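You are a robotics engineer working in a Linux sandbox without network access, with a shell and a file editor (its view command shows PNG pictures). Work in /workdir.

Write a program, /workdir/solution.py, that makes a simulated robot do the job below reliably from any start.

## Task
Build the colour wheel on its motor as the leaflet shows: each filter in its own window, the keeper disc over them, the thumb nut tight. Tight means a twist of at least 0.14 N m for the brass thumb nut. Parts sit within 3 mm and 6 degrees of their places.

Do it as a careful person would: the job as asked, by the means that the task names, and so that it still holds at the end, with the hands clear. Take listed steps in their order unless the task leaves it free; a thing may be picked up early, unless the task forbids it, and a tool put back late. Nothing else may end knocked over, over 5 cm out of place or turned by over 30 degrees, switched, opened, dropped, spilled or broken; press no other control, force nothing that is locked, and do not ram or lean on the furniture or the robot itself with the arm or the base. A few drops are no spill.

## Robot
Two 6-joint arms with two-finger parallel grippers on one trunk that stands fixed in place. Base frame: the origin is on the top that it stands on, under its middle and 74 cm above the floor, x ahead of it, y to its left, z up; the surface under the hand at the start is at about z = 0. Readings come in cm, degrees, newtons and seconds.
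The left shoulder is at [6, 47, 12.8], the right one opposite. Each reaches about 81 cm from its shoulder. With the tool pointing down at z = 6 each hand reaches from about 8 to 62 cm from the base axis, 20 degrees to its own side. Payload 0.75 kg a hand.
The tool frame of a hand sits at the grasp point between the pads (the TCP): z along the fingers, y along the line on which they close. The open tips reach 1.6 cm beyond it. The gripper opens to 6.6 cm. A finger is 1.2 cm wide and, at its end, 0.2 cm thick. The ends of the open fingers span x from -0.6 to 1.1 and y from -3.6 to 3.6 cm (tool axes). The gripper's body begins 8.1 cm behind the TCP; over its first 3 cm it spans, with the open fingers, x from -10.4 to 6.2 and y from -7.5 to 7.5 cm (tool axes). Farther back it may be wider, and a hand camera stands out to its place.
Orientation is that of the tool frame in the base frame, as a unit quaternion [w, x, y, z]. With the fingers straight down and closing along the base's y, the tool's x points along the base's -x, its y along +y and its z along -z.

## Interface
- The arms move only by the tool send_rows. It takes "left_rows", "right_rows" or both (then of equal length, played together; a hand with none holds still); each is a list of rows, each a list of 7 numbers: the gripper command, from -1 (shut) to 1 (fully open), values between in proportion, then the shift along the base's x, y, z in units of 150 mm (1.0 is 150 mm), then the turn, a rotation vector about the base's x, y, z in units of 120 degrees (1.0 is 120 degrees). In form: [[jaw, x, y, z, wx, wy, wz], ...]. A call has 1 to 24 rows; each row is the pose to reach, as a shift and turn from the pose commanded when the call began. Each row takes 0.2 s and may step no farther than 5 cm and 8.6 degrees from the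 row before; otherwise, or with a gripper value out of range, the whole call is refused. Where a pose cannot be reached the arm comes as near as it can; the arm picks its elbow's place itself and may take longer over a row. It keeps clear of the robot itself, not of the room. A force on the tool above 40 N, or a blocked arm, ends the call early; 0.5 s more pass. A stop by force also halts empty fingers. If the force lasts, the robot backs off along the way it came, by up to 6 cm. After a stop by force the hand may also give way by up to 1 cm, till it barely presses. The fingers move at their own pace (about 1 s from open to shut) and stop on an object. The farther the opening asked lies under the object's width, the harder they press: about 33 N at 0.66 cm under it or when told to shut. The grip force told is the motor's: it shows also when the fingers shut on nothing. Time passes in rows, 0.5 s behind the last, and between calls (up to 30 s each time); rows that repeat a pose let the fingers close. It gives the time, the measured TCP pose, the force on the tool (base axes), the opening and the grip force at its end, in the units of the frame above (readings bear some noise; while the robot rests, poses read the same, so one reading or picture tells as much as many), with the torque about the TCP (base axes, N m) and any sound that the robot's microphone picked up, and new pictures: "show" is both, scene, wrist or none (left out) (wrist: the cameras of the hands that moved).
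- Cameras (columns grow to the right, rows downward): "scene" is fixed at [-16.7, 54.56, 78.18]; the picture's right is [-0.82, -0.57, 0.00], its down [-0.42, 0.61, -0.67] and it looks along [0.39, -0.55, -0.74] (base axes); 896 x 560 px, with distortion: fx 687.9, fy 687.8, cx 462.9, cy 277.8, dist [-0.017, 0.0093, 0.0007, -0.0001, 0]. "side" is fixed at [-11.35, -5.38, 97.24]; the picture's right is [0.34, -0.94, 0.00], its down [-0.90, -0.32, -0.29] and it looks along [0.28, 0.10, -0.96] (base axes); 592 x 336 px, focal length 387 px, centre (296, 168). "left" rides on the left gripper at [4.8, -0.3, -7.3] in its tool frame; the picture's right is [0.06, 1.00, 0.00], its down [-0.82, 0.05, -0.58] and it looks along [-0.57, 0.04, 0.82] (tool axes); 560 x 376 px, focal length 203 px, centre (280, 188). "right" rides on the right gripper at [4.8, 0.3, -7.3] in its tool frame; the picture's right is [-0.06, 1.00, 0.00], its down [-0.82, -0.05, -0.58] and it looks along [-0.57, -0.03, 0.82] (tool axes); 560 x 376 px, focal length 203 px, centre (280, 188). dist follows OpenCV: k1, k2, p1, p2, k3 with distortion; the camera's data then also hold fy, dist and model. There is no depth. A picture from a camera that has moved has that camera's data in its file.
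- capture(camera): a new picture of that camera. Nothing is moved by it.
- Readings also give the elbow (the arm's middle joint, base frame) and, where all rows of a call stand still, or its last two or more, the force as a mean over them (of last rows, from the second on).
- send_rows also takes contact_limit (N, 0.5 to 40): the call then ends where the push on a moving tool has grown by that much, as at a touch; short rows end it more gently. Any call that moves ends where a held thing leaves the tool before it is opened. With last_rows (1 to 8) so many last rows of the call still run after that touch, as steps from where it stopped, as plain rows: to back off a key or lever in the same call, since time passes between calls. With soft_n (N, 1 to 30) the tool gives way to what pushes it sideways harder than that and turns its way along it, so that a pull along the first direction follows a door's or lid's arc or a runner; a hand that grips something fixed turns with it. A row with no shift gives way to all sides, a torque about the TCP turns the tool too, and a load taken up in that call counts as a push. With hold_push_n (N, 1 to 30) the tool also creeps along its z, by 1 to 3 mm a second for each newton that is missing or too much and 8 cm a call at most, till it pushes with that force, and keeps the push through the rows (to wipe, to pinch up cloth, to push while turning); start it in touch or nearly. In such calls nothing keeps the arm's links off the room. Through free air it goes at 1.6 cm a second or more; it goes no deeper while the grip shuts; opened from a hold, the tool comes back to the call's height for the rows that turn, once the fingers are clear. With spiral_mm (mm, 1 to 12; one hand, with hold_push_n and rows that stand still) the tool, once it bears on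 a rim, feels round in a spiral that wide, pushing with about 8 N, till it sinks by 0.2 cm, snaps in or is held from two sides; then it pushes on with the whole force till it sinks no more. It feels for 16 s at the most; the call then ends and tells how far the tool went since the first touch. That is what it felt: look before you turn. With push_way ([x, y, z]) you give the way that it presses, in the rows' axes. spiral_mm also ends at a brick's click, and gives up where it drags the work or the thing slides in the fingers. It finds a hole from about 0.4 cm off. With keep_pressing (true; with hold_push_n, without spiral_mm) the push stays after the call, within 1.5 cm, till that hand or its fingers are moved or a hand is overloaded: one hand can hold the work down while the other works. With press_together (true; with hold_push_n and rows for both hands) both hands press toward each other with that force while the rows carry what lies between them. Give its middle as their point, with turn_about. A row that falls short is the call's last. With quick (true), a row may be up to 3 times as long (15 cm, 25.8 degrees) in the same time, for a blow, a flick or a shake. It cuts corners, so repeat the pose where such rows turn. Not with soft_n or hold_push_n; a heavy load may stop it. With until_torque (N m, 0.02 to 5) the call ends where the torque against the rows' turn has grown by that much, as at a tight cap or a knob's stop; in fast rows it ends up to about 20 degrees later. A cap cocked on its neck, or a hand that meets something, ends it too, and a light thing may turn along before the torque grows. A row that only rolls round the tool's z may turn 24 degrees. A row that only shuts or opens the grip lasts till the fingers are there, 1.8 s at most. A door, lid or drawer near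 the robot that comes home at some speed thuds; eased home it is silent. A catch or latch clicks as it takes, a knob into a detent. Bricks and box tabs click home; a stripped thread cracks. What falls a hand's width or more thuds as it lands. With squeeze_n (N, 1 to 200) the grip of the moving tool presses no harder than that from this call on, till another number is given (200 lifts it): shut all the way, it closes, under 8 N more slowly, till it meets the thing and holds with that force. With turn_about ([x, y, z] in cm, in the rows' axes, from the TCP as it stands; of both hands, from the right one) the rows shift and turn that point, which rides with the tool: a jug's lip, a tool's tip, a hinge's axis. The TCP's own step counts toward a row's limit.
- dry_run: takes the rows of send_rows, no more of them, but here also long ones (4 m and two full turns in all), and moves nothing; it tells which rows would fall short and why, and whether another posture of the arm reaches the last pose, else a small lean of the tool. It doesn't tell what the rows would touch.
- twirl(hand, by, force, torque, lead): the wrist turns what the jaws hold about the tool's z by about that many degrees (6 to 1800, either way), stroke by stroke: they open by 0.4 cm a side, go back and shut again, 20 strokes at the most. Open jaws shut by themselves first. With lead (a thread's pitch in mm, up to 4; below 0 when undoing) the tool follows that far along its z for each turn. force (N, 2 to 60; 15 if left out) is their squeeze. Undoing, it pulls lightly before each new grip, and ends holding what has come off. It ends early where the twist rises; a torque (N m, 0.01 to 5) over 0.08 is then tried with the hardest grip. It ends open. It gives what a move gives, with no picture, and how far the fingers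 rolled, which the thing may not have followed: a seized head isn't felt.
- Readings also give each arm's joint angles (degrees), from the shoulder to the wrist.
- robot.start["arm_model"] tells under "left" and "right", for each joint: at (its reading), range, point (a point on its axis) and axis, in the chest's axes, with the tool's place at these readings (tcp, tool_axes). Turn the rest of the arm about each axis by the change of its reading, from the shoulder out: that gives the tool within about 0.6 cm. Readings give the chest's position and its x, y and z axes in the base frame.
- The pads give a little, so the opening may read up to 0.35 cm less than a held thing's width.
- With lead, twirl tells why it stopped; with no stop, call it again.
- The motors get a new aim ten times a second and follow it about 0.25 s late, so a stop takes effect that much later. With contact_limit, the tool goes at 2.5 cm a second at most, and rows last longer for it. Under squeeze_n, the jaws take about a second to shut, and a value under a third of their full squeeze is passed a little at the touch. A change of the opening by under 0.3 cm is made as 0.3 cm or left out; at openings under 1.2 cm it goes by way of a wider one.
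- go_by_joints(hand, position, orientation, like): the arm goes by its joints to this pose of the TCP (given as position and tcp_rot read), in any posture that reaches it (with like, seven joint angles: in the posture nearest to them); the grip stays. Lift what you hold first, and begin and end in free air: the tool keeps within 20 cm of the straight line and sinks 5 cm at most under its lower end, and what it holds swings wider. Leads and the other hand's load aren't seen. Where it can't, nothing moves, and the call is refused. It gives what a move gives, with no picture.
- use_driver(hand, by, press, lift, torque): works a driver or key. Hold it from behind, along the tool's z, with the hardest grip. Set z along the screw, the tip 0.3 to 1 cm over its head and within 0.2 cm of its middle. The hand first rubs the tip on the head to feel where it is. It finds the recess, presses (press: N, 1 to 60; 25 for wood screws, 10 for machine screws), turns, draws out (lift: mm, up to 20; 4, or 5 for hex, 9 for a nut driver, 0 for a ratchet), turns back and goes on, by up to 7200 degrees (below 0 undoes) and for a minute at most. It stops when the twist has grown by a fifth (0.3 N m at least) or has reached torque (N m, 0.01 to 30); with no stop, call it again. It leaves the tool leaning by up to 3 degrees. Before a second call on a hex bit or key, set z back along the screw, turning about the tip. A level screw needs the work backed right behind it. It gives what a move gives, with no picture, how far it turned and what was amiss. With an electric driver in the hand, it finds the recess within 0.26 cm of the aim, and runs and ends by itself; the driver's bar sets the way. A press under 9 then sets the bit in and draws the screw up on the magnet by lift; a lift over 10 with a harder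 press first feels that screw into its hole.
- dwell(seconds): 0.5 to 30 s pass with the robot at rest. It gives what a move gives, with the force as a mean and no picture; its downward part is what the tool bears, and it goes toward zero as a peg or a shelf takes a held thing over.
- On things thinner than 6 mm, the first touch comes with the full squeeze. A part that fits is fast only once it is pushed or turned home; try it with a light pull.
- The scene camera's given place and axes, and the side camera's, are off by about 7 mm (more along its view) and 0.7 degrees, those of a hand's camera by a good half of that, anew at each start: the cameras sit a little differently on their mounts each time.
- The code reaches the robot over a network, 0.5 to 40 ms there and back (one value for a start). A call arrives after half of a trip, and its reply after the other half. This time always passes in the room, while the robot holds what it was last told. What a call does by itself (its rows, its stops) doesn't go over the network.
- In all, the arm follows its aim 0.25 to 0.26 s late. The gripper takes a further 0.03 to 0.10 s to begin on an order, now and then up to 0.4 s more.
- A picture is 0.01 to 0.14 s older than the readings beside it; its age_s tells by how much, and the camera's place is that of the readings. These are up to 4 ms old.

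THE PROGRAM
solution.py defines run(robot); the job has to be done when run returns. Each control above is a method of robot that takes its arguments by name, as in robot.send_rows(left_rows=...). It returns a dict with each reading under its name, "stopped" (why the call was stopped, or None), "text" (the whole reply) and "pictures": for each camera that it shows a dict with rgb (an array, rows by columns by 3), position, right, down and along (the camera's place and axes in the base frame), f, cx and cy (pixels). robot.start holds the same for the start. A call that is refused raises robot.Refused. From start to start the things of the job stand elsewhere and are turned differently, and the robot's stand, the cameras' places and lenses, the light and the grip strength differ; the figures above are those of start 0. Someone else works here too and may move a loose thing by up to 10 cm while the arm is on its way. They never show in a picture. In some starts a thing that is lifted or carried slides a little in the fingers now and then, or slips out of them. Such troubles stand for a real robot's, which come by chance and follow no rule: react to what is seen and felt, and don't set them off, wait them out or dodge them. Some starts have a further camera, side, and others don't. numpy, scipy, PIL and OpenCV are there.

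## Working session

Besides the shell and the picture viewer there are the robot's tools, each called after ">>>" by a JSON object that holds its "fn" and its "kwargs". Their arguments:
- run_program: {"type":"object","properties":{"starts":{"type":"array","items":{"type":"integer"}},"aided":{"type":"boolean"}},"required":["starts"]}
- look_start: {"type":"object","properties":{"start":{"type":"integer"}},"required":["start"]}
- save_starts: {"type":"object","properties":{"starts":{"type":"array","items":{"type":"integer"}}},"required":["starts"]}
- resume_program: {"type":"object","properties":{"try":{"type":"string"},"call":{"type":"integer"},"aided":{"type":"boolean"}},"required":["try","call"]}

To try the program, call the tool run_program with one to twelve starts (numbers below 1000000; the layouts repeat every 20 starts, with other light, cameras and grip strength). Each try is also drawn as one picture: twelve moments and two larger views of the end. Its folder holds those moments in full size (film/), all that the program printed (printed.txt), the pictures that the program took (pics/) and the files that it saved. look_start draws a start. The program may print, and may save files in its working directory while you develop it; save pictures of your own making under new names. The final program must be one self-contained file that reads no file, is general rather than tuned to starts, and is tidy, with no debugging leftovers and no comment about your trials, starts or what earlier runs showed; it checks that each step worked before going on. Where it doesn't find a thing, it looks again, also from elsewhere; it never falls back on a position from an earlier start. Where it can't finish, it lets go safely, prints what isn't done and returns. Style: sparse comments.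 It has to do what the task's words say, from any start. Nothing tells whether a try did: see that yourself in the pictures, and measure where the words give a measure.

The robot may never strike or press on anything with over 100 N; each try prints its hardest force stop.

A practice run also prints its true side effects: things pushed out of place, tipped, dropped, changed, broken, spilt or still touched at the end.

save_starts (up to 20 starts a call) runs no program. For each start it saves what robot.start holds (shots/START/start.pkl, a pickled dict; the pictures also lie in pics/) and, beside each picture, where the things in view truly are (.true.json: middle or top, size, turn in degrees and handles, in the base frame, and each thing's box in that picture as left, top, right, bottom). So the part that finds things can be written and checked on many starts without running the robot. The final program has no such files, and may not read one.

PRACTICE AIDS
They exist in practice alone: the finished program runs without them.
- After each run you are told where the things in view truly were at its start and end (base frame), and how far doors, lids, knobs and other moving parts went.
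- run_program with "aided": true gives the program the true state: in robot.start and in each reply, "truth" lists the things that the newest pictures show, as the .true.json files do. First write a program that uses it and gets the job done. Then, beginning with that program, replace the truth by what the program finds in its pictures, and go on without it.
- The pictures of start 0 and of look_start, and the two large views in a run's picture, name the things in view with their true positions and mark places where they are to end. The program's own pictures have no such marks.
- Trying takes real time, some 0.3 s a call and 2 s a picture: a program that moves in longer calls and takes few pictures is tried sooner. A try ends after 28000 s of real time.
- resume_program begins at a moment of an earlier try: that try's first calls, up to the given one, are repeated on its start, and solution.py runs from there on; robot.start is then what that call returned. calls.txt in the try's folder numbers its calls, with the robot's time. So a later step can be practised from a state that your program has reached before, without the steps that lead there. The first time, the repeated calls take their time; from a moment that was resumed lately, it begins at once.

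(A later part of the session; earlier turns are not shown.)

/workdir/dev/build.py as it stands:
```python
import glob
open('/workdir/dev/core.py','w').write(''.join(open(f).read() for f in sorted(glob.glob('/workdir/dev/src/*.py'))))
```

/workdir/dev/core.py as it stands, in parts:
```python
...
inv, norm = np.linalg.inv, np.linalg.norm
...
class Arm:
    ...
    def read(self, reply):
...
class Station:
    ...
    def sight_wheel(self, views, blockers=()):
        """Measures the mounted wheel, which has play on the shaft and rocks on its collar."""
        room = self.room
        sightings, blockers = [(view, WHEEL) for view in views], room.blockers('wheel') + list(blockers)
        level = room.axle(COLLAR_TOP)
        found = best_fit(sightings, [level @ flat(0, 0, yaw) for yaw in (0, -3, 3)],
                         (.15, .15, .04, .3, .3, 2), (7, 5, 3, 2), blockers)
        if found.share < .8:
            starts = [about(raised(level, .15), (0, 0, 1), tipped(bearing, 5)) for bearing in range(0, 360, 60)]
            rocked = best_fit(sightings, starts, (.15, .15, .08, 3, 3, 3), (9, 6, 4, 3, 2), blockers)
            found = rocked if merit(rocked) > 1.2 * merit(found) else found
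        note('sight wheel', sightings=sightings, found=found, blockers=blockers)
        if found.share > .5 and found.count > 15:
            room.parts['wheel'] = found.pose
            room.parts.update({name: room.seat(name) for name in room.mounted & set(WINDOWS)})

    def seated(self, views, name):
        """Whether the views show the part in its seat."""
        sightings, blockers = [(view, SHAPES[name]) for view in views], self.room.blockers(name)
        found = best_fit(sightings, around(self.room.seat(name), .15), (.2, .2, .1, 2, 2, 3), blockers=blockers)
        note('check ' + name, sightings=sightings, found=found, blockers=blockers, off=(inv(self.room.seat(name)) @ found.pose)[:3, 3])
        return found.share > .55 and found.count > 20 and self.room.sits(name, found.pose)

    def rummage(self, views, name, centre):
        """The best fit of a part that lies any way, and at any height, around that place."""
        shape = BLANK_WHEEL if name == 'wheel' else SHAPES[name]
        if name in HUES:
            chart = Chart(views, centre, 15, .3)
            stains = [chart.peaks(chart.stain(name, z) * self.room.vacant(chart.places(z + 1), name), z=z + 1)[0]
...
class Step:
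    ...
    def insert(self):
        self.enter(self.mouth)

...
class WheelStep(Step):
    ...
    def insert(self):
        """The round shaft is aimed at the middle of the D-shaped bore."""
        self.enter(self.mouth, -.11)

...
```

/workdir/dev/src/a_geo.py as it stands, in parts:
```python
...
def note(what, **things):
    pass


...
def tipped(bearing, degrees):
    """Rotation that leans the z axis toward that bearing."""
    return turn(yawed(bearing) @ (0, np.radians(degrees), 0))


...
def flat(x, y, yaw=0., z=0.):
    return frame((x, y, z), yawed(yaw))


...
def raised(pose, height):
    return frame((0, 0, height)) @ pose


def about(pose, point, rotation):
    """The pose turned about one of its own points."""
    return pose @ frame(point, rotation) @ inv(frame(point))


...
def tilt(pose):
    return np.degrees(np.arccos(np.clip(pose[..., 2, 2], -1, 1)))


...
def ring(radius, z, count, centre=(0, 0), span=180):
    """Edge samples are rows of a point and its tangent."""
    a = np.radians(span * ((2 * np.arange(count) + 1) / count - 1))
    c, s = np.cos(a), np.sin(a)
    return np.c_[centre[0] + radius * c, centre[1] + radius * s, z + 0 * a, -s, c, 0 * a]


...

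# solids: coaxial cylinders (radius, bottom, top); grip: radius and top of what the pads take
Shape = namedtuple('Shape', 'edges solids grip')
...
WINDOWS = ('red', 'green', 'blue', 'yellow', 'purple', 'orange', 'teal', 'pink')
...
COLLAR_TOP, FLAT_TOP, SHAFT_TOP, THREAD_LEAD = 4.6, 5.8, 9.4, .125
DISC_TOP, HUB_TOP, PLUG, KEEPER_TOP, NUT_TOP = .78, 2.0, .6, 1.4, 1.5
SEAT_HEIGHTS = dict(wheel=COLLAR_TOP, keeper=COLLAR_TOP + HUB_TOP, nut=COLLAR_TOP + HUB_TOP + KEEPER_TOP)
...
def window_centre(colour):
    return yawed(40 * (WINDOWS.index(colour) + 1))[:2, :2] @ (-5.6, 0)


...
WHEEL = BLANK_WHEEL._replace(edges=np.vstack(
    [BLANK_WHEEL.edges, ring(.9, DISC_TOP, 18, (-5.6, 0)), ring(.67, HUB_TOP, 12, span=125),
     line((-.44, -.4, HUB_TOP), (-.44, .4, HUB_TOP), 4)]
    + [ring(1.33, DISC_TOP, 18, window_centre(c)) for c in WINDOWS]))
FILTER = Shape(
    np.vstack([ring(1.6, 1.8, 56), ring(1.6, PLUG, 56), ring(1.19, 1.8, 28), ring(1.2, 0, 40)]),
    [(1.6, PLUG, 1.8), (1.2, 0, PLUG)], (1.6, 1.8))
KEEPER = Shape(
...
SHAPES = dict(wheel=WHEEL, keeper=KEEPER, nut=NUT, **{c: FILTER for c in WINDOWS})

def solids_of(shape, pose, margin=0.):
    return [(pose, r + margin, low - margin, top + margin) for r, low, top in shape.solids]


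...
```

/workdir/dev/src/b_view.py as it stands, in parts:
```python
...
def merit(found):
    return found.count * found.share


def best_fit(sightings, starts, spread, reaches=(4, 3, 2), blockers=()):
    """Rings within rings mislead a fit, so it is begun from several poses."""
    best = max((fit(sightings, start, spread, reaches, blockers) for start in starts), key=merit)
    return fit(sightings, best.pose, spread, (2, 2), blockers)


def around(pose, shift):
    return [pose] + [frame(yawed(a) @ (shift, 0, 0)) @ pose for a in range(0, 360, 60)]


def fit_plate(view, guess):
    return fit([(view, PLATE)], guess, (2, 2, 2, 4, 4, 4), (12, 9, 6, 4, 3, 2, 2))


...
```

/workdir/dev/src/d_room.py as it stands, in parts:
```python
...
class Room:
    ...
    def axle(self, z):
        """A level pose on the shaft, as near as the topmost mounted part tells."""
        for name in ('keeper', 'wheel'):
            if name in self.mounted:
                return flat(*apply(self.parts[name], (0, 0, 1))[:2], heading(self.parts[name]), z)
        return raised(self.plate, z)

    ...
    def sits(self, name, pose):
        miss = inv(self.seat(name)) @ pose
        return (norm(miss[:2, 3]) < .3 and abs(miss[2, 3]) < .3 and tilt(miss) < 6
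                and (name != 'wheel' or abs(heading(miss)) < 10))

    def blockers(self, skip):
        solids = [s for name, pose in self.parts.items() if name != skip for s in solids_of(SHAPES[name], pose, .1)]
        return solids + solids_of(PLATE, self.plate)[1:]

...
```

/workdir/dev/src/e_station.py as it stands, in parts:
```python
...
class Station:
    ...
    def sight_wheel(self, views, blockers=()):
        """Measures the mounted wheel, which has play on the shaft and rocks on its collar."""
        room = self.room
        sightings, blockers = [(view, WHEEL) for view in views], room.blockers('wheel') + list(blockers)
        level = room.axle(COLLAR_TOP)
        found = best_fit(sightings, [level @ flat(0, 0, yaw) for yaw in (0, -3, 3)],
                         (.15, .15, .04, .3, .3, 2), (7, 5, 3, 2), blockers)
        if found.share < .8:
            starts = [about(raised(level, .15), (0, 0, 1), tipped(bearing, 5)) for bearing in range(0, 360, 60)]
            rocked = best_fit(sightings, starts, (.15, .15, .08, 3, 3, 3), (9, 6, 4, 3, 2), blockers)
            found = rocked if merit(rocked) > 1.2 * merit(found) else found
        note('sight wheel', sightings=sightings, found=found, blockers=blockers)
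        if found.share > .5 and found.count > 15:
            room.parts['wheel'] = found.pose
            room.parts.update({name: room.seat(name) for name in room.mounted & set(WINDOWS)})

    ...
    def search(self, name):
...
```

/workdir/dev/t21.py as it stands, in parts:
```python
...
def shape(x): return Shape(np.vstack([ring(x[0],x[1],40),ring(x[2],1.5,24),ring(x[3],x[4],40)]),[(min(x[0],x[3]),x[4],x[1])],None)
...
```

```bash
cd /workdir; cat dev/src/f_job.py; cat dev/wrap_full.py dev/rp.py dev/replay.py dev/t31.py dev/t29.py
```

```text
# ---------------------------------------------------------------- the steps

TORQUE = .14
Plan = namedtuple('Plan', 'cost yaw lean arm')


class Step:
    """Brings one part to its seat on the shaft."""

    leans = (0, 6, -6, 12, -12, 18, -18, 24, -24)
    yaws = np.arange(0, 360, 5)
    depth = .65

    def __init__(self, station, name):
        self.station, self.room, self.name, self.shape = station, station.room, name, SHAPES[name]
        self.jaws = 2 * self.shape.grip[0] + 1.3
        self.arm, self.held = None, None

    @property
    def seat(self):
        return self.room.seat(self.name)

    @property
    def mouth(self):
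        """How high over its seat the part has to be led in."""
        return SHAFT_TOP - self.seat[2, 3]

    @property
    def carried(self):
        return self.arm.pose @ self.held

    def begun(self):
        """Whether the part is on the shaft already."""
        miss = inv(self.seat) @ self.room.parts[self.name]
        return norm(apply(miss, (0, 0, .7))[:2]) < .4 and miss[2, 3] < self.mouth - .3 and tilt(miss) < 20

    def rate(self, arm, place, yaws, lean, width, rise):
        poses = np.array([grasp_pose(self.shape, place, yaw, lean) for yaw in yaws])
        return self.room.strain(arm, poses, width, self.name, rise)

    def plan(self, source, target=None, leans=None):
        """The best grasp with which an arm can take the part, and put it at the target."""
        yaws, best = np.arange(0, 360, 7.5), Plan(np.inf, 0, 0, None)
        for lean in leans or self.leans:
            for arm in self.station.arms if best.cost > abs(lean) / 9 else ():
                cost = self.rate(arm, source, yaws, lean, self.jaws, 2) + abs(lean) / 9
                if target is not None and np.isfinite(cost.min()):
                    put = self.rate(arm, target, yaws + heading(target) - heading(source), lean,
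                                    self.jaws - .6, self.mouth + 1.4)
                    cost += put if self.name == 'wheel' else put.min()
                if cost.min() < best.cost:
                    best = Plan(cost.min(), yaws[cost.argmin()], lean, arm)
        return best

    def free_spots(self):
        return self.room.free_spots(self.name, [arm.shoulder for arm in self.station.arms])

    def next_move(self):
        """A grasp, and the spots on the table for the part if that grasp cannot bring it to its seat."""
        source = self.room.parts[self.name]
        best, spots = self.plan(source, self.seat), []
        cost = best.cost - 3.5
        for spot in self.free_spots()[:24:2] if cost > 2.5 and not self.begun() else ():
            first = self.plan(source, spot, Step.leans)
            total = first.cost + self.plan(spot, self.seat).cost
            if total < cost:
                cost, best, spots = total, first, [spot]
        if not np.isfinite(cost):
            widest = 150 if self.name in HUES else 36
            best = self.plan(source, leans=sorted(range(-widest, widest + 1, 6), key=abs))
            spots = self.free_spots()[:60:4]
        if best.arm is None:
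            raise Trouble(f'the {self.name} is out of reach')
        note('plan ' + self.name, cost=best.cost, yaw=best.yaw, lean=best.lean, arm=best.arm.name, spots=len(spots))
        return best, spots

    def locate(self, radius):
        """Measures the part from close by."""
        view, guess = self.arm.look(), self.room.parts[self.name]
        spread, blockers = (.3, .3, .3, 3, 3, 3), self.room.blockers(self.name)
        if tilt(guess) < 4 and guess[2, 3] < .4:
            chart = Chart([view], guess[:2, 3], radius, .1)
            yaws = heading(guess) + np.arange(-6, 7, 2) if self.name == 'wheel' else (0,)
            score = chart.stain(self.name) if self.name in HUES else chart.match(self.shape, yaws)
            guess, spread = chart.peaks(score, yaws)[0][1], (.3, .3, .1, .4, .4, 3)
        found = best_fit([(view, self.shape)], around(guess, .35), spread, blockers=blockers)
        note('locate ' + self.name, sightings=[(view, self.shape)], found=found, blockers=blockers)
        if found.share < .5 or found.count < 20:
            raise Trouble(f'the {self.name} is not where it was')
        self.room.parts[self.name] = found.pose

    def grasp(self, plan):
        def goal(height):
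            return backed(grasp_pose(self.shape, self.room.parts[self.name], plan.yaw, plan.lean), height)

        arm = self.arm = plan.arm
        if arm.width < OPEN - .3:
            arm.grip(OPEN)
        self.station.travel(arm, goal(4.5))
        self.locate(2)
        arm.jaw = self.jaws / 3.3 - 1
        arm.straight(goal(1.5), 1.)
        self.locate(1)
        arm.settle(goal(1.3), .25, .3)
        arm.straight(goal(.1), .4)
        arm.settle(goal(0), .15)
        note('grasp', miss=gap(arm.pose, goal(0)) * np.repeat([1, 57.3], 3))
        arm.grip(0, squeeze_n=200)
        if abs(arm.width - 2 * self.shape.grip[0] + .15) > .4:
            raise Trouble(f'the grasp of the {self.name} missed')
        self.held = inv(arm.pose) @ self.room.parts[self.name]
        self.held[1, 3] = 0

    def check_hold(self):
        """Measures the part in the hand, where it may have slid; returns the view."""
        arm, view = self.arm, self.arm.look()
        sightings = [(view, self.shape)]
        found = best_fit(sightings, around(self.carried, .2), (.3, .3, .15, 1.2, 1.2, 3))
        if found.share < .72:
            starts = [arm.pose @ about(frame((x, 0, z)), (.3, 0, 1.15), turn((0, swing, 0))) @ self.held
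                      for x in (-.3, 0, .3) for z in (0, .35, .7) for swing in (-.2, 0, .2)]
            slid = best_fit(sightings, starts, (.3, .3, .3, 5, 5, 4), (7, 5, 3, 2))
            found = slid if merit(slid) > 1.25 * merit(found) else found
        note('held ' + self.name, sightings=sightings, found=found, change=gap(inv(arm.pose) @ found.pose, self.held) * np.repeat([1, 57.3], 3), width=arm.width)
        if found.share < .45 or arm.width < 2:
            raise Trouble(f'the {self.name} is not in the hand as expected')
        self.held = inv(arm.pose) @ found.pose
        return view

    def sight_seat(self, views, blockers=()):
        self.station.sight_wheel(views, blockers)

    def refresh(self):
        view = self.check_hold()
        self.sight_seat([view], solids_of(self.shape, self.carried, .15))

    def bring(self, goal):
        self.station.travel(self.arm, goal, apply(self.held, hull_points(self.shape)), self.name)

    def bring_over_seat(self):
        poses = np.array([self.seat @ flat(0, 0, yaw) @ inv(self.held) for yaw in self.yaws])
        cost = self.room.strain(self.arm, raised(poses, .3), self.jaws - .6, self.name, self.mouth + 1.1)
        if not np.isfinite(cost.min()):
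            raise Trouble(f'the {self.arm.name} arm cannot put the {self.name} in its place')
        self.bring(raised(poses[cost.argmin()], self.mouth + 1.4))

    def resting(self, spot):
        """Cost and tool pose with the held part on that spot, as nearly upright as the hand can turn it."""
        poses = np.array([frame(rotation=tool_axes(yaw, lean))
                          for yaw in range(0, 360, 10) for lean in range(-54, 55, 6)])
        hull = carry(poses @ self.held, hull_points(self.shape))
        poses[:, :3, 3] = spot[:3, 3] - np.c_[hull[..., :2].mean(1), hull[..., 2].min(1)]
        cost = self.room.strain(self.arm, poses, self.jaws, self.name, 2.5) + tilt(poses @ self.held) / 5
        return cost.min() + .03 * norm(spot[:2, 3] - self.arm.pose[:2, 3]), poses[cost.argmin()]

    def set_down(self, spots):
        cost, goal = min((self.resting(spot) for spot in spots), key=lambda option: option[0])
        note('set down ' + self.name, cost=cost, at=goal[:3, 3], lean=180 - tilt(goal), tilt=tilt(goal @ self.held))
        if not np.isfinite(cost):
            raise Trouble(f'there is no room to put the {self.name} down')
        self.bring(raised(goal, 2.5))
        self.arm.straight(raised(goal, .8), .6)
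        self.arm.straight(raised(goal, -.2), .3, free=False)
        place = self.carried
        self.release(upright(place))
        if tilt(place) > 20:
            self.station.search(self.name)

    def aligned(self, target):
        """Tool pose that has the held part at the target, turned about its axis as it is now."""
        return target @ flat(0, 0, heading(inv(target) @ self.carried)) @ inv(self.held)

    def entered(self, mouth):
        return (inv(self.seat) @ self.carried)[2, 3] < mouth - self.depth / 2

    def enter(self, mouth, shift=0.):
        """Leads the held part into a mouth that lies that high over its seat."""
        arm = self.arm
        for attempt in range(9):
            self.refresh()
            offset = yawed(137 * attempt) @ (.04 * (attempt > 1) * attempt ** .7, 0, 0)
            target = self.seat @ frame(offset + (shift, 0, mouth))
            above, point = raised(self.aligned(target), .4), self.held[:3, 3]
            arm.straight(above, .6)
            arm.settle(above, .2, .2, 3)
            arm.aim(point, target[:3, 3])
            note('above', miss=apply(arm.pose, point) - target[:3, 3], turn=np.degrees(gap(arm.pose, above)[3:]))
            arm.sink(point, target[:3, 3] - (0, 0, self.depth))
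            note('below', miss=apply(arm.pose, point) - target[:3, 3])
            if self.entered(mouth):
                return
            arm.straight(raised(above, .3), .4)
        raise Trouble(f'the {self.name} does not go in')

    def insert(self):
        self.enter(self.mouth)

    def finish(self):
        goal = self.aligned(frame((*self.carried[:2, 3], self.seat[2, 3]), self.seat[:3, :3]))
        self.arm.straight(raised(goal, -.25), .3, free=False)
        note('pressed', miss=self.carried[:3, 3] - self.seat[:3, 3])

    def release(self, place):
        self.room.parts[self.name], self.held = place, None
        self.arm.relax()
        self.arm.grip(self.jaws - .6)
        self.arm.straight(backed(self.arm.pose, 3), .8)

    def done(self):
        return self.room.sits(self.name, self.room.parts[self.name])

    def advance(self):
        """Brings the part to its seat, or to a place from which that can be reached."""
        plan, spots = self.next_move()
        self.grasp(plan)
        if not self.begun():
            self.arm.straight(backed(self.arm.pose, 2.5), .8)
            self.check_hold()
            if spots:
                return self.set_down(spots)
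            self.bring_over_seat()
            self.insert()
        self.finish()
        self.release(self.seat)
        views = [self.arm.look()]
        self.sight_seat(views, solids_of(self.shape, self.seat, .15))
        if not self.station.seated(views, self.name):
            raise Trouble(f'the {self.name} does not sit in its place')
        self.room.parts[self.name] = self.seat

    def let_go(self):
        """Frees the hand; a part that is still in it is put on the table."""
        arm = self.arm
        if self.held is not None:
            self.room.parts[self.name] = self.carried
            if arm.width > 2 and not self.begun():
                arm.straight(raised(arm.pose, 2), .6)
                return self.set_down(self.free_spots()[:60:4])
        self.held = None
        if 2 < arm.width < self.jaws - .8:
            arm.relax()
            arm.grip(self.jaws - .6)
        if arm.pose[2, 3] < 14:
            arm.straight(backed(arm.pose, 3), .8)

    def perform(self, lost=False):
        for _ in range(12):
            try:
                if lost and self.arm:
                    self.let_go()
                if lost or self.name not in self.room.parts:
                    self.station.search(self.name)
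                lost = False
                if not self.done():
                    self.advance()
                if self.done():
                    return self.room.mounted.add(self.name)
            except Trouble as trouble:
                print(f'{self.name}: {trouble}')
                note('trouble ' + self.name, step=self)
                lost = True
        raise Trouble(f'the {self.name} could not be mounted')


class WheelStep(Step):
    yaws = (0,)

    def sight_seat(self, views, blockers=()):
        """The wheel in the hand hides the plate, whose place is known from the survey."""

    def aligned(self, target):
        return target @ inv(self.held)

    def insert(self):
        """The round shaft is aimed at the middle of the D-shaped bore."""
        self.enter(self.mouth, -.11)

    def finish(self):
        self.enter(FLAT_TOP - COLLAR_TOP)
        super().finish()


class FilterStep(Step):
    mouth, depth = PLUG, .5

    def begun(self):
        return False

    def entered(self, mouth):
        """The wheel gives way to a filter that meets the rim, so the depth is judged by eye."""
        self.refresh()
        note('depth', at=(inv(self.seat) @ self.carried)[:3, 3])
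        return super().entered(mouth)

    def finish(self):
        """Turns the wheel back to the middle of its play; the filter drops home by itself."""
        off = heading(inv(self.room.parts['wheel']) @ self.room.plate)
        if 2.5 < abs(off) < 12:
            turned = self.room.parts['wheel'] @ flat(0, 0, off + np.sign(off)) @ inv(self.room.parts['wheel'])
            self.arm.aim(self.held[:3, 3], (turned @ self.carried)[:3, 3], .08)


class NutStep(Step):
    leans = (0,)
    tight = False

    def done(self):
        return self.tight and super().done()

    def sight_seat(self, views, blockers=()):
        sightings, blockers = [(view, KEEPER) for view in views], self.room.blockers('keeper') + list(blockers)
        found = fit(sightings, self.room.parts['keeper'], (.15, .15, .04, .3, .3, 2), (7, 5, 3, 2, 2), blockers)
        note('sight keeper', sightings=sightings, found=found, blockers=blockers)
        if found.share > .5:
            self.room.parts['keeper'] = upright(found.pose, SEAT_HEIGHTS['keeper'])

    def stroke(self):
        """Headings of the hand over the nut, from one end of its free roll to the other."""
        arm, twists = self.arm, np.arange(145, -136, -5)
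        yaws = twists + heading(arm.pose) - arm.twist(arm.pose)
        poses = np.array([grasp_pose(NUT, self.seat, yaw, 0) for yaw in yaws])
        free = self.room.tall_clearance(carry(poses, hand_points(self.jaws))) > 1
        now = np.abs(twists - arm.twist(arm.pose)).argmin()
        runs = label(free | (np.arange(len(free)) == now))[0]
        return yaws[runs == runs[now]]

    def regrip(self, yaws):
        """Lets the nut go, rolls back and takes it again."""
        arm, nut = self.arm, frame(self.carried[:3, 3])
        self.room.parts['nut'], self.held = nut, None
        arm.relax()
        arm.grip(self.jaws)
        arm.follow([grasp_pose(NUT, nut, yaw, 0) for yaw in yaws[::-1]])
        view = arm.look()
        found = best_fit([(view, NUT)], around(nut, .3), (.3, .3, .1, .3, .3, 3))
        note('turned nut', sightings=[(view, NUT)], found=found)
        if found.share < .5 or norm(gap(found.pose, nut)[:3]) > .7:
            raise Trouble('the nut has come off the shaft')
        nut = frame(found.pose[:3, 3])
        goal = grasp_pose(NUT, nut, yaws[0], 0)
        arm.settle(goal, .2, .15, 3)
        arm.aim((0, 0, 1), apply(goal, (0, 0, 1)), .06)
        arm.grip(0, squeeze_n=15)
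        arm.relax()
        self.held = inv(arm.pose) @ nut

    def bear_down(self):
        """A push on the nut keeps the loose plate from walking."""
        self.arm.sink(self.held[:3, 3], self.carried[:3, 3] - (0, 0, .6))

    def cinch(self, squeeze, friction):
        """Turns on in small steps, the grip being the torque's limit; returns the torque reached."""
        self.arm.grip(0, squeeze_n=squeeze)
        torques = []
        while len(torques) < 9 and (len(torques) < 3 or np.median(torques[-3:]) < TORQUE + .08):
            self.arm.screw(2.5)
            torques.append(self.arm.torque - friction)
        note('cinch', torques=torques, friction=friction, squeeze=squeeze)
        return np.median(torques[-3:])

    def finish(self):
        """Runs the nut down stroke by stroke, and tightens it."""
        arm, yaws, frictions, squeeze = self.arm, self.stroke(), [], 19
        last = arm.twist(grasp_pose(NUT, self.seat, yaws[-1], 0))
        for _ in range(8 + 360 // len(yaws)):
            self.bear_down()
            if not arm.screw(arm.twist(arm.pose) - last, until_torque=.1):
                frictions.append(arm.torque)
            elif self.carried[2, 3] < self.seat[2, 3] + .35:
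                self.bear_down()
                self.tight = self.cinch(squeeze, np.clip(np.median(frictions or [.1]), .03, .15)) > TORQUE + .05
                if self.tight:
                    return
                squeeze += 4
            self.regrip(yaws)
        raise Trouble('the nut does not get tight')


def steps(station):
    """The leaflet's steps; the filters are looked over once more before the keeper covers them."""
    yield WheelStep(station, 'wheel'), False
    for colour in FILTER_STEPS:
        yield FilterStep(station, colour), False
    views = station.circle(station.room.axle(6)[:3, 3], 22)
    station.sight_wheel(views)
    for colour in [colour for colour in FILTER_STEPS if not station.seated(views, colour)]:
        station.room.mounted.remove(colour)
        yield FilterStep(station, colour), True
    yield Step(station, 'keeper'), False
    yield NutStep(station, 'nut'), False


def run(robot):
    station, step = Station(robot), None
    try:
        station.survey()
        for step, lost in steps(station):
            step.perform(lost)
        print('The colour wheel is built and its nut is tight.')
    except (Trouble, robot.Refused) as trouble:
        missing = [name for name in SHAPES if name not in station.room.mounted]
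        print(f'Not finished: {trouble}. Not mounted: {", ".join(missing)}.')
        if step and step.arm:
            with suppress(Trouble, robot.Refused):
                step.let_go()
    for arm in station.arms:
        with suppress(Trouble, robot.Refused):
            station.park(arm)
import sys,traceback
sys.path.insert(0,'/workdir/dev')
from dbg import *
class J(Noting,Job):
    def recover(s,name):
        r=s.robot; k=len(r.log)-1; dump(s,f'job{k}.pkl'); r.dwell(seconds=1); r.capture(camera='scene'); r.capture(camera=s.arm.name); t=r.truth.get(NAMES[name],{})
        print('   at',k,'tcp',s.arm.pose[:3,3],'part',t.get('centre'),'tilt',t.get('tilt'))
        try: Job.recover(s,name)
        except Trouble as e:
            print('   LOST',e); s.lost=True
    def attempt(s,name):
        if getattr(s,'lost',0):
            s.lost=False
            if name in WINDOWS: return True
            raise SystemExit
        return Job.attempt(s,name)
    def search(s,arm,name):
        print('   search',name,len(s.robot.log)-1); Job.search(s,arm,name)
def run(robot):
    r=Rec(robot); j=J(r)
    try: j.build(); print('DONE')
    except Trouble as e: print('TROUBLE',e)
    except SystemExit: pass
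    except Exception: print(traceback.format_exc()[-700:])
    finally: r.save(); dump(j)
"""python dev/rp.py run : replays a run through the current code (notes to /tmp/rp)"""
import sys,os,shutil,traceback; sys.path.insert(0,'/workdir/dev')
from replay import *
def replay(run,cls=None,fn='build'):
    r=Replay('/workdir/runs/'+run); shutil.rmtree('/tmp/rp',ignore_errors=True); os.makedirs('/tmp/rp'); os.chdir('/tmp/rp')
    class J(Noting,cls or Job): pass
    j=J(r)
    try: getattr(j,fn)()
    except (EOFError,AssertionError) as e: print('end of replay',len(r.log),e)
    return j
if __name__=='__main__':
    for run in sys.argv[1:]:
        replay(run); os.system('tail -n 3 notes.txt')
import sys; sys.path.insert(0,'/workdir/dev')
from dbg import *
class Replay:
    """Feeds recorded replies back in order."""
    class Refused(Exception): pass
    def __init__(s,run):
        s.all=pickle.load(open(run+'/log.pkl','rb')); s.start=s.all[0][2]; s.log=s.all[:1]; s.truth={t['name']:t for t in s.start.get('truth',[])}
    def __getattr__(s,n):
        def g(**k):
            if len(s.log)>=len(s.all): raise EOFError
            e=s.all[len(s.log)]
            assert e[0]==n,(len(s.log),e[0],n)
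            s.log.append(e); s.truth.update({t['name']:t for t in e[2].get('truth',[])}); return e[2]
        return g
def views(run,upto=None):
    """All wrist views with the arms calibrated on the plate views before the first grasp."""
    log=pickle.load(open(run+'/log.pkl','rb'))
    class R:
        start=log[0][2]
        def capture(s,camera): return s.reply
    return log,R()
import sys,os; sys.path.insert(0,'/workdir/dev')
from t29 import *
class R: start=pickle.load(open('/workdir/shots/0/start.pkl','rb'))
st=Station(R()); last={}
def nt(what,found=None,**k): last[what.split()[0]]=found
core.note=nt
os.makedirs('/tmp/w',exist_ok=True)
class A: width=3
E=[]
for d in sets(sys.argv[1]):
    name=d['name']
    if d['true'] is None: continue
    st.room=room=Room(); room.plate=d['plate']; room.parts=dict(d['parts'])
    room.mounted={n for n,p in room.parts.items() if p[2,3]>4 and n!=name}
    step=(FilterStep if name in WINDOWS else WheelStep if name=='wheel' else NutStep if name=='nut' else Step)(st,name)
    v=d['view']; last.clear(); t=time.process_time(); out=f"{d['run']} {d['k']:3d} {d['kind']:6s} {name:6s}"
    if d['kind']=='held':
        a=A(); a.pose=d['tool']; a.look=lambda:v; step.arm=a; step.held=d['held']
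        try: step.refresh() if d['true'][0][2]>5 else step.check_hold()
        except Trouble as e: out+=' TROUBLE'
        f=last['held']
    else:
        step.sight_seat([v],solids_of(step.shape,step.seat,.15)); out+=' OK ' if st.seated([v],name) else ' NO '; f=last['check']
    err=apply(f.pose,(0,0,MID.get(name,.9)))-d['true'][0]
    out+=f' sh {f.share:.2f} n {f.count:3d} err {err} tilt {tilt(f.pose):.0f}/{d["true"][1]}'
    if 'sight' in last and name!='nut':
        w=last['sight']; e=apply(w.pose,(0,0,1))-d['wheel'][0]
        out+=f' | wheel sh {w.share:.2f} n {w.count:3d} err {e} tilt {tilt(w.pose):.0f}/{d["wheel"][1]} yaw {heading(w.pose)-d["wheel"][2]:.1f}'
    if d['true'][0][2]>5 or f.share<.65: print(out,f'{time.process_time()-t:.1f}s')
import sys,os; sys.path.insert(0,'/workdir/dev')
from dbg import *
def sets(runs='012347'):
    for r in runs:
        for d in pickle.load(open(f'/workdir/runs/022_start{r}/set.pkl','rb')):
            v=d['view']; v.soft=cv2.GaussianBlur(16*np.sqrt(v.rgb.astype(np.float32)+4),(0,0),.7); d['run']=r; yield d
if __name__=='__main__':
    base=np.vstack([ring(1.6,1.8,56),ring(1.6,PLUG,56)])
    V={'old':(base,(.3,.3,.12,1,1,3))}
    for r,z in ((1.2,1.8),(1.17,1.8),(1.2,1.7),(1.14,1.8)): V[f'{r},{z}']=(np.vstack([base,ring(r,z,32)]),(.3,.3,.12,1,1,3))
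    V['tight']=(np.vstack([base,ring(1.17,1.8,32)]),(.3,.3,.04,.7,.7,3))
    V['loose']=(np.vstack([base,ring(1.17,1.8,32)]),(.3,.3,.4,4,4,3))
    R={k:[] for k in V}
    for d in sets():
        if d['kind']!='held' or d['name'] not in WINDOWS or d['true'] is None or d['true'][0][2]<5: continue
        for k,(e,sp) in V.items():
            f=best_fit([(d['view'],FILTER._replace(edges=e))],d['tool']@d['held'],sp,.2)
            err=d['tool'][:3,:3].T@(apply(f.pose,(0,0,.9))-d['true'][0])
            R[k].append([*err,tilt(f.pose),f.share,f.count])
    for k in R: a=np.array(R[k]); print(k.ljust(9),len(a),'mean',a.mean(0),'sd',a.std(0),'min share',a[:,4].min().round(2))
```

```bash
cd /workdir; python dev/t31.py 27 2>&1 | grep -E "purple|orange|keeper|teal" | cut -c1-190
```

```text
2 248 held   teal   sh 0.73 n  80 err [-0.06  0.04  0.06] tilt 3/1 | wheel sh 0.87 n  78 err [-0.05 -0.05  0.06] tilt 0/0 yaw 0.9 0.1s
2 259 seated teal   NO  sh 0.52 n  44 err [-0.08 -0.2  -0.26] tilt 2/33 | wheel sh 0.89 n  84 err [-0.03 -0.04  0.05] tilt 0/0 yaw 0.0 0.1s
2 271 held   orange sh 0.76 n  80 err [ 0.07 -0.08  0.03] tilt 2/1 | wheel sh 0.89 n  62 err [-0.03 -0.07  0.06] tilt 0/0 yaw 0.3 0.1s
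2 284 seated orange OK  sh 0.87 n  73 err [ 0.02 -0.13  0.12] tilt 3/0 | wheel sh 0.88 n  57 err [-0.06 -0.06  0.07] tilt 0/0 yaw 0.3 0.1s
2 295 held   purple sh 0.77 n  79 err [-0.05 -0.09  0.04] tilt 1/2 | wheel sh 0.73 n  54 err [-0.06 -0.11 -0.04] tilt 0/0 yaw 0.4 0.1s
2 305 held   purple sh 0.73 n  77 err [-0.03 -0.04  0.03] tilt 0/1 | wheel sh 0.71 n  53 err [-0.06 -0.08  0.01] tilt 0/0 yaw 5.3 0.1s
2 315 held   purple sh 0.85 n  88 err [-0.06 -0.08  0.09] tilt 1/1 | wheel sh 0.70 n  53 err [-0.06 -0.1  -0.01] tilt 0/0 yaw 5.4 0.1s
2 320 held   purple sh 0.78 n  81 err [-0.03 -0.05  0.04] tilt 0/1 | wheel sh 0.73 n  52 err [-0.03 -0.1   0.02] tilt 0/0 yaw -0.1 0.1s
2 330 held   purple sh 0.79 n  82 err [-0.04 -0.07  0.13] tilt 1/0 | wheel sh 0.72 n  52 err [-0.03 -0.07  0.03] tilt 0/0 yaw 0.0 0.1s
2 337 held   purple sh 0.76 n  79 err [ 0.03 -0.12  0.13] tilt 0/1 | wheel sh 0.70 n  54 err [-0.05 -0.07  0.04] tilt 0/0 yaw 5.8 0.1s
2 348 seated purple OK  sh 0.94 n  79 err [ 0.04 -0.03  0.07] tilt 1/0 | wheel sh 0.76 n  67 err [-0.04 -0.11  0.01] tilt 0/0 yaw 2.5 0.2s
2 361 held   keeper sh 0.76 n  64 err [0.05 0.03 0.09] tilt 0/1 | wheel sh 0.85 n  29 err [-0.04  0.02  0.03] tilt 0/0 yaw 3.6 0.0s
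2 372 seated keeper NO  sh 0.73 n  58 err [ 0.   -0.    0.17] tilt 4/4 | wheel sh 0.70 n  38 err [-0.02  0.01  0.03] tilt 0/0 yaw 0.3 0.1s
7 278 held   teal   sh 0.68 n  71 err [-0.01 -0.03  0.06] tilt 1/1 | wheel sh 0.82 n  59 err [-0.02 -0.12  0.06] tilt 0/0 yaw 0.6 0.1s
7 285 seated teal   OK  sh 0.86 n  72 err [-0.03 -0.11  0.16] tilt 2/0 | wheel sh 0.90 n  72 err [-0.03 -0.1   0.09] tilt 0/0 yaw 0.6 0.1s
7 297 held   orange sh 0.73 n  77 err [-0.06 -0.    0.03] tilt 1/1 | wheel sh 0.73 n  74 err [ 0.   -0.1   0.03] tilt 0/0 yaw 0.1 0.1s
7 315 seated orange OK  sh 0.80 n  72 err [ 0.03 -0.09  0.13] tilt 2/0 | wheel sh 0.73 n  65 err [-0.   -0.12  0.03] tilt 0/0 yaw 0.2 0.1s
7 328 held   purple sh 0.74 n  78 err [-0.04 -0.12  0.08] tilt 2/2 | wheel sh 0.62 n  56 err [-0.01 -0.15 -0.02] tilt 0/0 yaw 3.6 0.1s
7 342 seated purple OK  sh 0.92 n  77 err [-0.04 -0.03  0.07] tilt 2/0 | wheel sh 0.63 n  69 err [-0.03 -0.12  0.02] tilt 0/0 yaw 3.5 0.1s
7 357 held   keeper sh 0.78 n  64 err [-0.   -0.07  0.08] tilt 0/0 | wheel sh 0.76 n  25 err [-0.03 -0.02  0.01] tilt 0/0 yaw 0.6 0.1s
7 364 seated keeper OK  sh 0.77 n  60 err [-0.02  0.01  0.07] tilt 0/0 | wheel sh 0.65 n  45 err [-0.02 -0.01  0.03] tilt 0/0 yaw 0.5 0.1s
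```

```bash
cd /workdir; python - <<'E'
import re
def sub(f,a,b,n=1):
    s=open(f).read(); assert s.count(a)>=1,(f,a); open(f,'w').write(s.replace(a,b) if n==0 else s.replace(a,b,n))
A='dev/src/a_geo.py'
sub(A,'''def solids_of(shape, pose, margin=0.):
    return [(pose, r + margin, low - margin, top + margin) for r, low, top in shape.solids]
''','''def loaded_wheel(colours):
    centres, top = [window_centre(colour) for colour in colours], DISC_TOP - PLUG + FILTER_TOP
    return WHEEL._replace(edges=np.vstack([WHEEL.edges] + [ring(1.6, top, 12, centre) for centre in centres]),
                          solids=WHEEL.solids + [(1.6, DISC_TOP, top, *centre) for centre in centres])


def solids_of(shape, pose, margin=0.):
    return [(pose @ flat(*centre) if centre else pose, r + margin, low - margin, top + margin)
            for r, low, top, *centre in shape.solids]
''')
sub(A,'''DISC_TOP, HUB_TOP, PLUG, KEEPER_TOP, NUT_TOP = .78, 2.0, .6, 1.4, 1.5''','''DISC_TOP, HUB_TOP, PLUG, FILTER_TOP, KEEPER_TOP, NUT_TOP = .78, 2.0, .6, 1.8, 1.4, 1.5''')
sub(A,'''    np.vstack([ring(1.6, 1.8, 56), ring(1.6, PLUG, 56), ring(1.19, 1.8, 28), ring(1.2, 0, 40)]),
    [(1.6, PLUG, 1.8), (1.2, 0, PLUG)], (1.6, 1.8))''','''    np.vstack([ring(1.6, FILTER_TOP, 56), ring(1.6, PLUG, 56), ring(1.19, FILTER_TOP, 28), ring(1.2, 0, 40)]),
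    [(1.6, PLUG, FILTER_TOP), (1.2, 0, PLUG)], (1.6, FILTER_TOP))''')
sub(A,'# solids: coaxial cylinders (radius, bottom, top);','# solids: upright cylinders (radius, bottom, top);')
D='dev/src/d_room.py'
sub(D,'''    def blockers(self, skip):
        solids = [s for name, pose in self.parts.items() if name != skip for s in solids_of(SHAPES[name], pose, .1)]''','''    def blockers(self, *skip):
        solids = [s for name, pose in self.parts.items() if name not in skip for s in solids_of(SHAPES[name], pose, .1)]''')
E_='dev/src/e_station.py'
sub(E_,'''        room = self.room
        sightings, blockers = [(view, WHEEL) for view in views], room.blockers('wheel') + list(blockers)
        level = room.axle(COLLAR_TOP)
        found = best_fit(sightings, [level @ flat(0, 0, yaw) for yaw in (0, -3, 3)],
''','''        room, filters = self.room, self.room.mounted & set(WINDOWS)
        sightings = [(view, loaded_wheel(filters)) for view in views]
        level, blockers = room.axle(COLLAR_TOP), room.blockers('wheel', *filters) + list(blockers)
        found = best_fit(sightings, [level @ flat(0, 0, yaw) for yaw in (0, -3, 3, -6, 6)],
''')
sub(E_,"for name in room.mounted & set(WINDOWS)})","for name in filters})")
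E
python dev/build.py; python dev/t31.py 012347 > /tmp/t31.txt 2>&1; grep -E "purple|orange|keeper|teal" /tmp/t31.txt | grep -E "^[27]" | cut -c1-190
python - <<'E'
import re,numpy as np
L=[l for l in open('/tmp/t31.txt') if '| wheel' in l]
y=np.array([float(re.search(r'yaw (\S+)',l)[1]) for l in L]); sh=np.array([float(re.search(r'wheel sh (\S+)',l)[1]) for l in L])
print(len(L),np.percentile(abs(y),[50,90,99,100]),np.percentile(sh,[0,5,50]))
for l,a in zip(L,y):
    if abs(a)>1.2: print(l[:200].strip())
E
```

```text
2 248 held   teal   sh 0.73 n  80 err [-0.06  0.04  0.06] tilt 3/1 | wheel sh 0.79 n  92 err [-0.06 -0.06  0.05] tilt 0/0 yaw 0.6 0.3s
2 259 seated teal   NO  sh 0.54 n  49 err [-0.07 -0.09 -0.12] tilt 6/33 | wheel sh 0.79 n 100 err [-0.03 -0.04  0.03] tilt 0/0 yaw -0.2 0.2s
2 271 held   orange sh 0.76 n  80 err [ 0.07 -0.08  0.03] tilt 2/1 | wheel sh 0.71 n  80 err [-0.03 -0.06  0.02] tilt 0/0 yaw -0.1 0.2s
2 284 seated orange OK  sh 0.87 n  73 err [ 0.02 -0.12  0.12] tilt 3/0 | wheel sh 0.76 n  81 err [-0.06 -0.06  0.06] tilt 0/0 yaw 0.1 0.2s
2 295 held   purple sh 0.77 n  79 err [-0.05 -0.09  0.04] tilt 1/2 | wheel sh 0.67 n  82 err [-0.06 -0.11 -0.04] tilt 0/0 yaw 0.4 0.2s
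2 305 held   purple sh 0.73 n  77 err [-0.03 -0.04  0.03] tilt 0/1 | wheel sh 0.71 n  84 err [-0.06 -0.08  0.  ] tilt 0/0 yaw 0.3 0.2s
2 315 held   purple sh 0.85 n  88 err [-0.06 -0.08  0.09] tilt 1/1 | wheel sh 0.73 n  89 err [-0.07 -0.1   0.  ] tilt 0/0 yaw -0.0 0.2s
2 320 held   purple sh 0.78 n  81 err [-0.03 -0.05  0.04] tilt 0/1 | wheel sh 0.68 n  82 err [-0.04 -0.09  0.02] tilt 0/0 yaw -0.1 0.2s
2 330 held   purple sh 0.79 n  82 err [-0.04 -0.07  0.13] tilt 1/0 | wheel sh 0.67 n  81 err [-0.05 -0.08  0.04] tilt 0/0 yaw 0.0 0.2s
2 337 held   purple sh 0.76 n  79 err [ 0.03 -0.12  0.13] tilt 0/1 | wheel sh 0.70 n  84 err [-0.06 -0.07  0.04] tilt 0/0 yaw 0.2 0.2s
2 348 seated purple OK  sh 0.93 n  78 err [ 0.04 -0.04  0.08] tilt 1/0 | wheel sh 0.71 n  98 err [-0.04 -0.1   0.01] tilt 0/0 yaw 0.1 0.2s
2 361 held   keeper sh 0.76 n  64 err [0.05 0.03 0.09] tilt 0/1 | wheel sh 0.78 n  47 err [-0.03  0.02  0.01] tilt 0/0 yaw -0.2 0.1s
2 372 seated keeper NO  sh 0.75 n  59 err [ 0.   -0.    0.17] tilt 4/4 | wheel sh 0.79 n  77 err [-0.02  0.01  0.02] tilt 0/0 yaw 0.3 0.2s
7 278 held   teal   sh 0.68 n  71 err [-0.01 -0.03  0.06] tilt 1/1 | wheel sh 0.76 n  72 err [-0.01 -0.13  0.03] tilt 0/0 yaw 0.5 0.3s
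7 285 seated teal   OK  sh 0.85 n  71 err [-0.03 -0.1   0.16] tilt 2/0 | wheel sh 0.81 n  86 err [-0.03 -0.1   0.07] tilt 0/0 yaw 0.6 0.1s
7 297 held   orange sh 0.73 n  77 err [-0.06 -0.    0.03] tilt 1/1 | wheel sh 0.67 n  76 err [ 0.   -0.1   0.02] tilt 0/0 yaw 0.1 0.2s
7 315 seated orange OK  sh 0.81 n  72 err [ 0.04 -0.09  0.14] tilt 2/0 | wheel sh 0.70 n  75 err [-0.   -0.12  0.02] tilt 0/0 yaw 0.2 0.2s
7 328 held   purple sh 0.74 n  78 err [-0.04 -0.12  0.08] tilt 2/2 | wheel sh 0.59 n  73 err [-0.01 -0.14 -0.01] tilt 0/0 yaw 0.4 0.2s
7 342 seated purple OK  sh 0.92 n  77 err [-0.03 -0.03  0.08] tilt 2/0 | wheel sh 0.61 n  84 err [-0.03 -0.12  0.02] tilt 0/0 yaw 0.3 0.2s
7 357 held   keeper sh 0.78 n  64 err [-0.   -0.07  0.08] tilt 0/0 | wheel sh 0.85 n  52 err [-0.04 -0.02 -0.02] tilt 0/0 yaw 0.6 0.1s
7 364 seated keeper OK  sh 0.76 n  59 err [-0.02  0.01  0.07] tilt 0/0 | wheel sh 0.69 n  72 err [-0.03 -0.02  0.02] tilt 0/0 yaw 0.6 0.2s
97 [0.2   0.5   0.612 0.9  ] [0.58  0.648 0.79 ]
```

```bash
cd /workdir; cat > dev/ed.py <<'E'
def sub(f,a,b,n=1):
    f='/workdir/dev/src/'+{'a':'a_geo','b':'b_view','c':'c_arm','d':'d_room','e':'e_station','f':'f_job'}[f]+'.py'
    s=open(f).read(); assert s.count(a)>=1,(f,a); assert n==0 or s.count(a)==n,(s.count(a),a); open(f,'w').write(s.replace(a,b))
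E
python - <<'E'
import sys; sys.path.insert(0,'/workdir/dev')
from ed import sub
sub('e','''        sightings, blockers = [(view, SHAPES[name]) for view in views], self.room.blockers(name)
        found = best_fit(sightings, around(self.room.seat(name), .15), (.2, .2, .1, 2, 2, 3), blockers=blockers)
        note('check ' + name, sightings=sightings, found=found, blockers=blockers, off=(inv(self.room.seat(name)) @ found.pose)[:3, 3])
        return found.share > .55 and found.count > 20 and self.room.sits(name, found.pose)
''','''        sightings, blockers = [(view, SHAPES[name]) for view in views], self.room.blockers(name)
        seat = self.room.seat(name)
        found = best_fit(sightings, around(seat, .15), (.2, .2, .1, 2, 2, 3), blockers=blockers)
        if name in WINDOWS:
            cocked = best_fit(sightings, cocked_poses(seat, .3, 13), (.2, .2, .15, 4, 4, 3), blockers=blockers)
            note('cocked', ratio=merit(cocked) / merit(found), tilt=tilt(cocked.pose))
            found = cocked if merit(cocked) > 1.15 * merit(found) else found
        note('check ' + name, sightings=sightings, found=found, blockers=blockers, off=(inv(seat) @ found.pose)[:3, 3])
        return found.share > (.65 if name in WINDOWS else .5) and found.count > 20 and self.room.sits(name, found.pose)
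''')
sub('e','''            starts = [about(raised(level, .15), (0, 0, 1), tipped(bearing, 5)) for bearing in range(0, 360, 60)]
            rocked = best_fit(sightings, starts, (.15, .15, .08, 3, 3, 3), (9, 6, 4, 3, 2), blockers)
''','''            rocked = best_fit(sightings, cocked_poses(level, .15, 5), (.15, .15, .08, 3, 3, 3), (9, 6, 4, 3, 2), blockers)
''')
sub('e','if found.share > .5 and found.count > 15:','if found.share > .42 and found.count > 15:')
sub('b','''def fit_plate(''','''def cocked_poses(pose, rise, lean):
    return [about(raised(pose, rise), (0, 0, 1), tipped(bearing, lean)) for bearing in range(0, 360, 60)]


def fit_plate(''')
sub('d','abs(miss[2, 3]) < .3 and','abs(miss[2, 3] - .08) < .3 and')
E
python dev/build.py; sed -i 's/def nt(what,found=None,\*\*k): last\[what.split()\[0\]\]=found/def nt(what,found=None,**k): last[what.split()[0]]=found if found is not None else k/; s/^    if .sight. in last and/    if "cocked" in last: out+=" cocked %.2f %.0f"%(last["cocked"]["ratio"],last["cocked"]["tilt"])\n&/' dev/t31.py;  python dev/t31.py 012347 > /tmp/t31.txt 2>&1; grep seated /tmp/t31.txt | cut -d'|' -f1
```

```text
1  95 seated wheel  OK  sh 0.87 n 173 err [0.05 0.07 0.16] tilt 0/0 0.1s
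1 113 seated yellow OK  sh 0.87 n  73 err [-0.02 -0.05  0.13] tilt 0/0 cocked 0.95 0 
1 132 seated blue   OK  sh 1.00 n  84 err [ 0.05 -0.    0.04] tilt 4/4 cocked 1.00 3 
1 186 seated green  OK  sh 1.00 n  84 err [ 0.04 -0.1   0.07] tilt 5/6 cocked 1.00 6 
1 242 seated red    OK  sh 0.99 n  83 err [-0.01  0.02  0.13] tilt 1/0 cocked 1.00 1 
1 267 seated pink   OK  sh 0.90 n  76 err [-0.04 -0.09  0.18] tilt 1/0 cocked 1.00 1 
1 285 seated teal   OK  sh 0.95 n  80 err [ 0.03 -0.01  0.15] tilt 1/0 cocked 1.00 1 
1 311 seated orange OK  sh 0.98 n  82 err [0.06 0.03 0.15] tilt 1/0 cocked 1.02 1 
1 334 seated purple OK  sh 0.93 n  78 err [0.02 0.03 0.13] tilt 0/0 cocked 1.00 0 
1 355 seated keeper OK  sh 0.84 n  64 err [0.02 0.05 0.11] tilt 0/0 
1 496 seated nut    OK  sh 0.86 n  71 err [ 0.08 -0.03  0.29] tilt 2/0 0.1s
2  99 seated wheel  OK  sh 0.84 n 172 err [-0.03  0.07  0.06] tilt 0/0 0.1s
2 118 seated yellow OK  sh 0.84 n  91 err [-0.01 -0.12  0.23] tilt 1/0 cocked 1.03 1 
2 138 seated blue   OK  sh 0.86 n  81 err [ 0.03 -0.03  0.15] tilt 5/5 cocked 0.82 5 
2 157 seated green  OK  sh 0.92 n  77 err [-0.01 -0.02  0.03] tilt 7/6 cocked 1.00 7 
2 216 seated red    OK  sh 0.83 n  70 err [ 0.03 -0.1   0.11] tilt 7/7 cocked 1.12 7 
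2 236 seated pink   OK  sh 0.82 n  74 err [-0.08 -0.13  0.15] tilt 1/0 cocked 1.04 2 
2 259 seated teal   NO  sh 0.54 n  49 err [-0.07 -0.09 -0.12] tilt 6/33 cocked 0.91 11 
2 284 seated orange OK  sh 0.87 n  73 err [ 0.02 -0.12  0.12] tilt 3/0 cocked 0.98 3 
2 348 seated purple OK  sh 0.93 n  78 err [ 0.04 -0.04  0.08] tilt 1/0 cocked 0.95 1 
2 372 seated keeper OK  sh 0.75 n  59 err [ 0.   -0.    0.17] tilt 4/4 
3  90 seated wheel  OK  sh 0.67 n 131 err [ 0.   -0.04 -0.04] tilt 0/0 0.1s
3 109 seated yellow OK  sh 0.96 n  81 err [-0.01 -0.06  0.16] tilt 1/0 cocked 1.00 1 
3 129 seated blue   OK  sh 0.98 n  82 err [-0.01 -0.02  0.09] tilt 5/5 cocked 1.05 5 
3 147 seated green  OK  sh 1.00 n  84 err [0.01 0.03 0.05] tilt 6/7 cocked 1.00 6 
3 200 seated red    OK  sh 0.90 n  76 err [ 0.01 -0.    0.16] tilt 8/8 cocked 1.05 7 
3 258 seated pink   OK  sh 0.90 n  76 err [ 0.04 -0.1   0.15] tilt 1/0 cocked 1.00 0 
3 280 seated teal   OK  sh 0.79 n  84 err [-0.07  0.04  0.28] tilt 1/0 cocked 0.98 2 
3 306 seated orange OK  sh 0.95 n  80 err [-0.03 -0.13  0.12] tilt 1/0 cocked 0.98 1 
3 333 seated purple OK  sh 0.93 n  78 err [-0.02 -0.07  0.15] tilt 1/0 cocked 1.00 0 
3 386 seated keeper OK  sh 0.65 n  49 err [-0.04 -0.05  0.03] tilt 2/0 
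3 565 seated nut    OK  sh 0.71 n  60 err [-0.02 -0.    0.15] tilt 1/0 0.0s
4 102 seated wheel  OK  sh 0.64 n 127 err [-0.02 -0.01 -0.  ] tilt 0/0 0.1s
4 122 seated yellow OK  sh 1.00 n  84 err [-0.02 -0.05  0.15] tilt 1/0 cocked 1.00 2 
4 142 seated blue   OK  sh 0.98 n  82 err [ 0.04 -0.   -0.03] tilt 5/5 cocked 1.02 7 
4 208 seated green  OK  sh 0.98 n  82 err [-0.04 -0.07  0.11] tilt 1/0 cocked 0.98 1 
4 235 seated red    OK  sh 1.00 n  84 err [ 0.02 -0.08  0.01] tilt 6/7 cocked 1.00 5 
4 292 seated pink   OK  sh 0.92 n  77 err [-0.12 -0.16  0.2 ] tilt 0/0 cocked 1.00 0 
4 312 seated teal   OK  sh 0.88 n  74 err [-0.03 -0.14  0.16] tilt 1/0 cocked 1.00 1 
4 333 seated orange OK  sh 0.82 n  69 err [-0.1  -0.01  0.13] tilt 0/0 cocked 1.03 1 
4 371 seated purple OK  sh 0.82 n  69 err [-0.11 -0.02  0.11] tilt 2/0 cocked 1.03 2 
4 395 seated keeper OK  sh 0.69 n  54 err [-0.06  0.05  0.12] tilt 0/0 
4 548 seated nut    OK  sh 0.60 n  50 err [ 0.   -0.05  0.05] tilt 3/0 0.1s
7  92 seated wheel  OK  sh 0.80 n 160 err [-0.02 -0.    0.04] tilt 0/0 0.1s
7 112 seated yellow OK  sh 0.89 n  75 err [-0.08  0.    0.08] tilt 1/0 cocked 1.00 1 
7 134 seated blue   OK  sh 0.96 n 102 err [-0.05 -0.1   0.15] tilt 7/7 cocked 0.79 7 
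7 186 seated green  OK  sh 0.92 n  77 err [-0.04 -0.1   0.05] tilt 8/8 cocked 1.00 7 
7 243 seated red    OK  sh 0.82 n  69 err [-0.07 -0.1   0.1 ] tilt 5/8 cocked 0.98 6 
7 267 seated pink   OK  sh 0.87 n  94 err [-0.03 -0.1   0.21] tilt 0/0 cocked 0.98 0 
7 285 seated teal   OK  sh 0.85 n  71 err [-0.03 -0.1   0.16] tilt 2/0 cocked 0.97 2 
7 315 seated orange OK  sh 0.81 n  72 err [ 0.04 -0.09  0.14] tilt 2/0 cocked 1.06 2 
7 342 seated purple OK  sh 0.92 n  77 err [-0.03 -0.03  0.08] tilt 2/0 cocked 1.00 2 
7 364 seated keeper OK  sh 0.76 n  59 err [-0.02  0.01  0.07] tilt 0/0 
7 523 seated nut    OK  sh 0.67 n  56 err [ 0.01  0.   -0.03] tilt 1/0 0.0s
```

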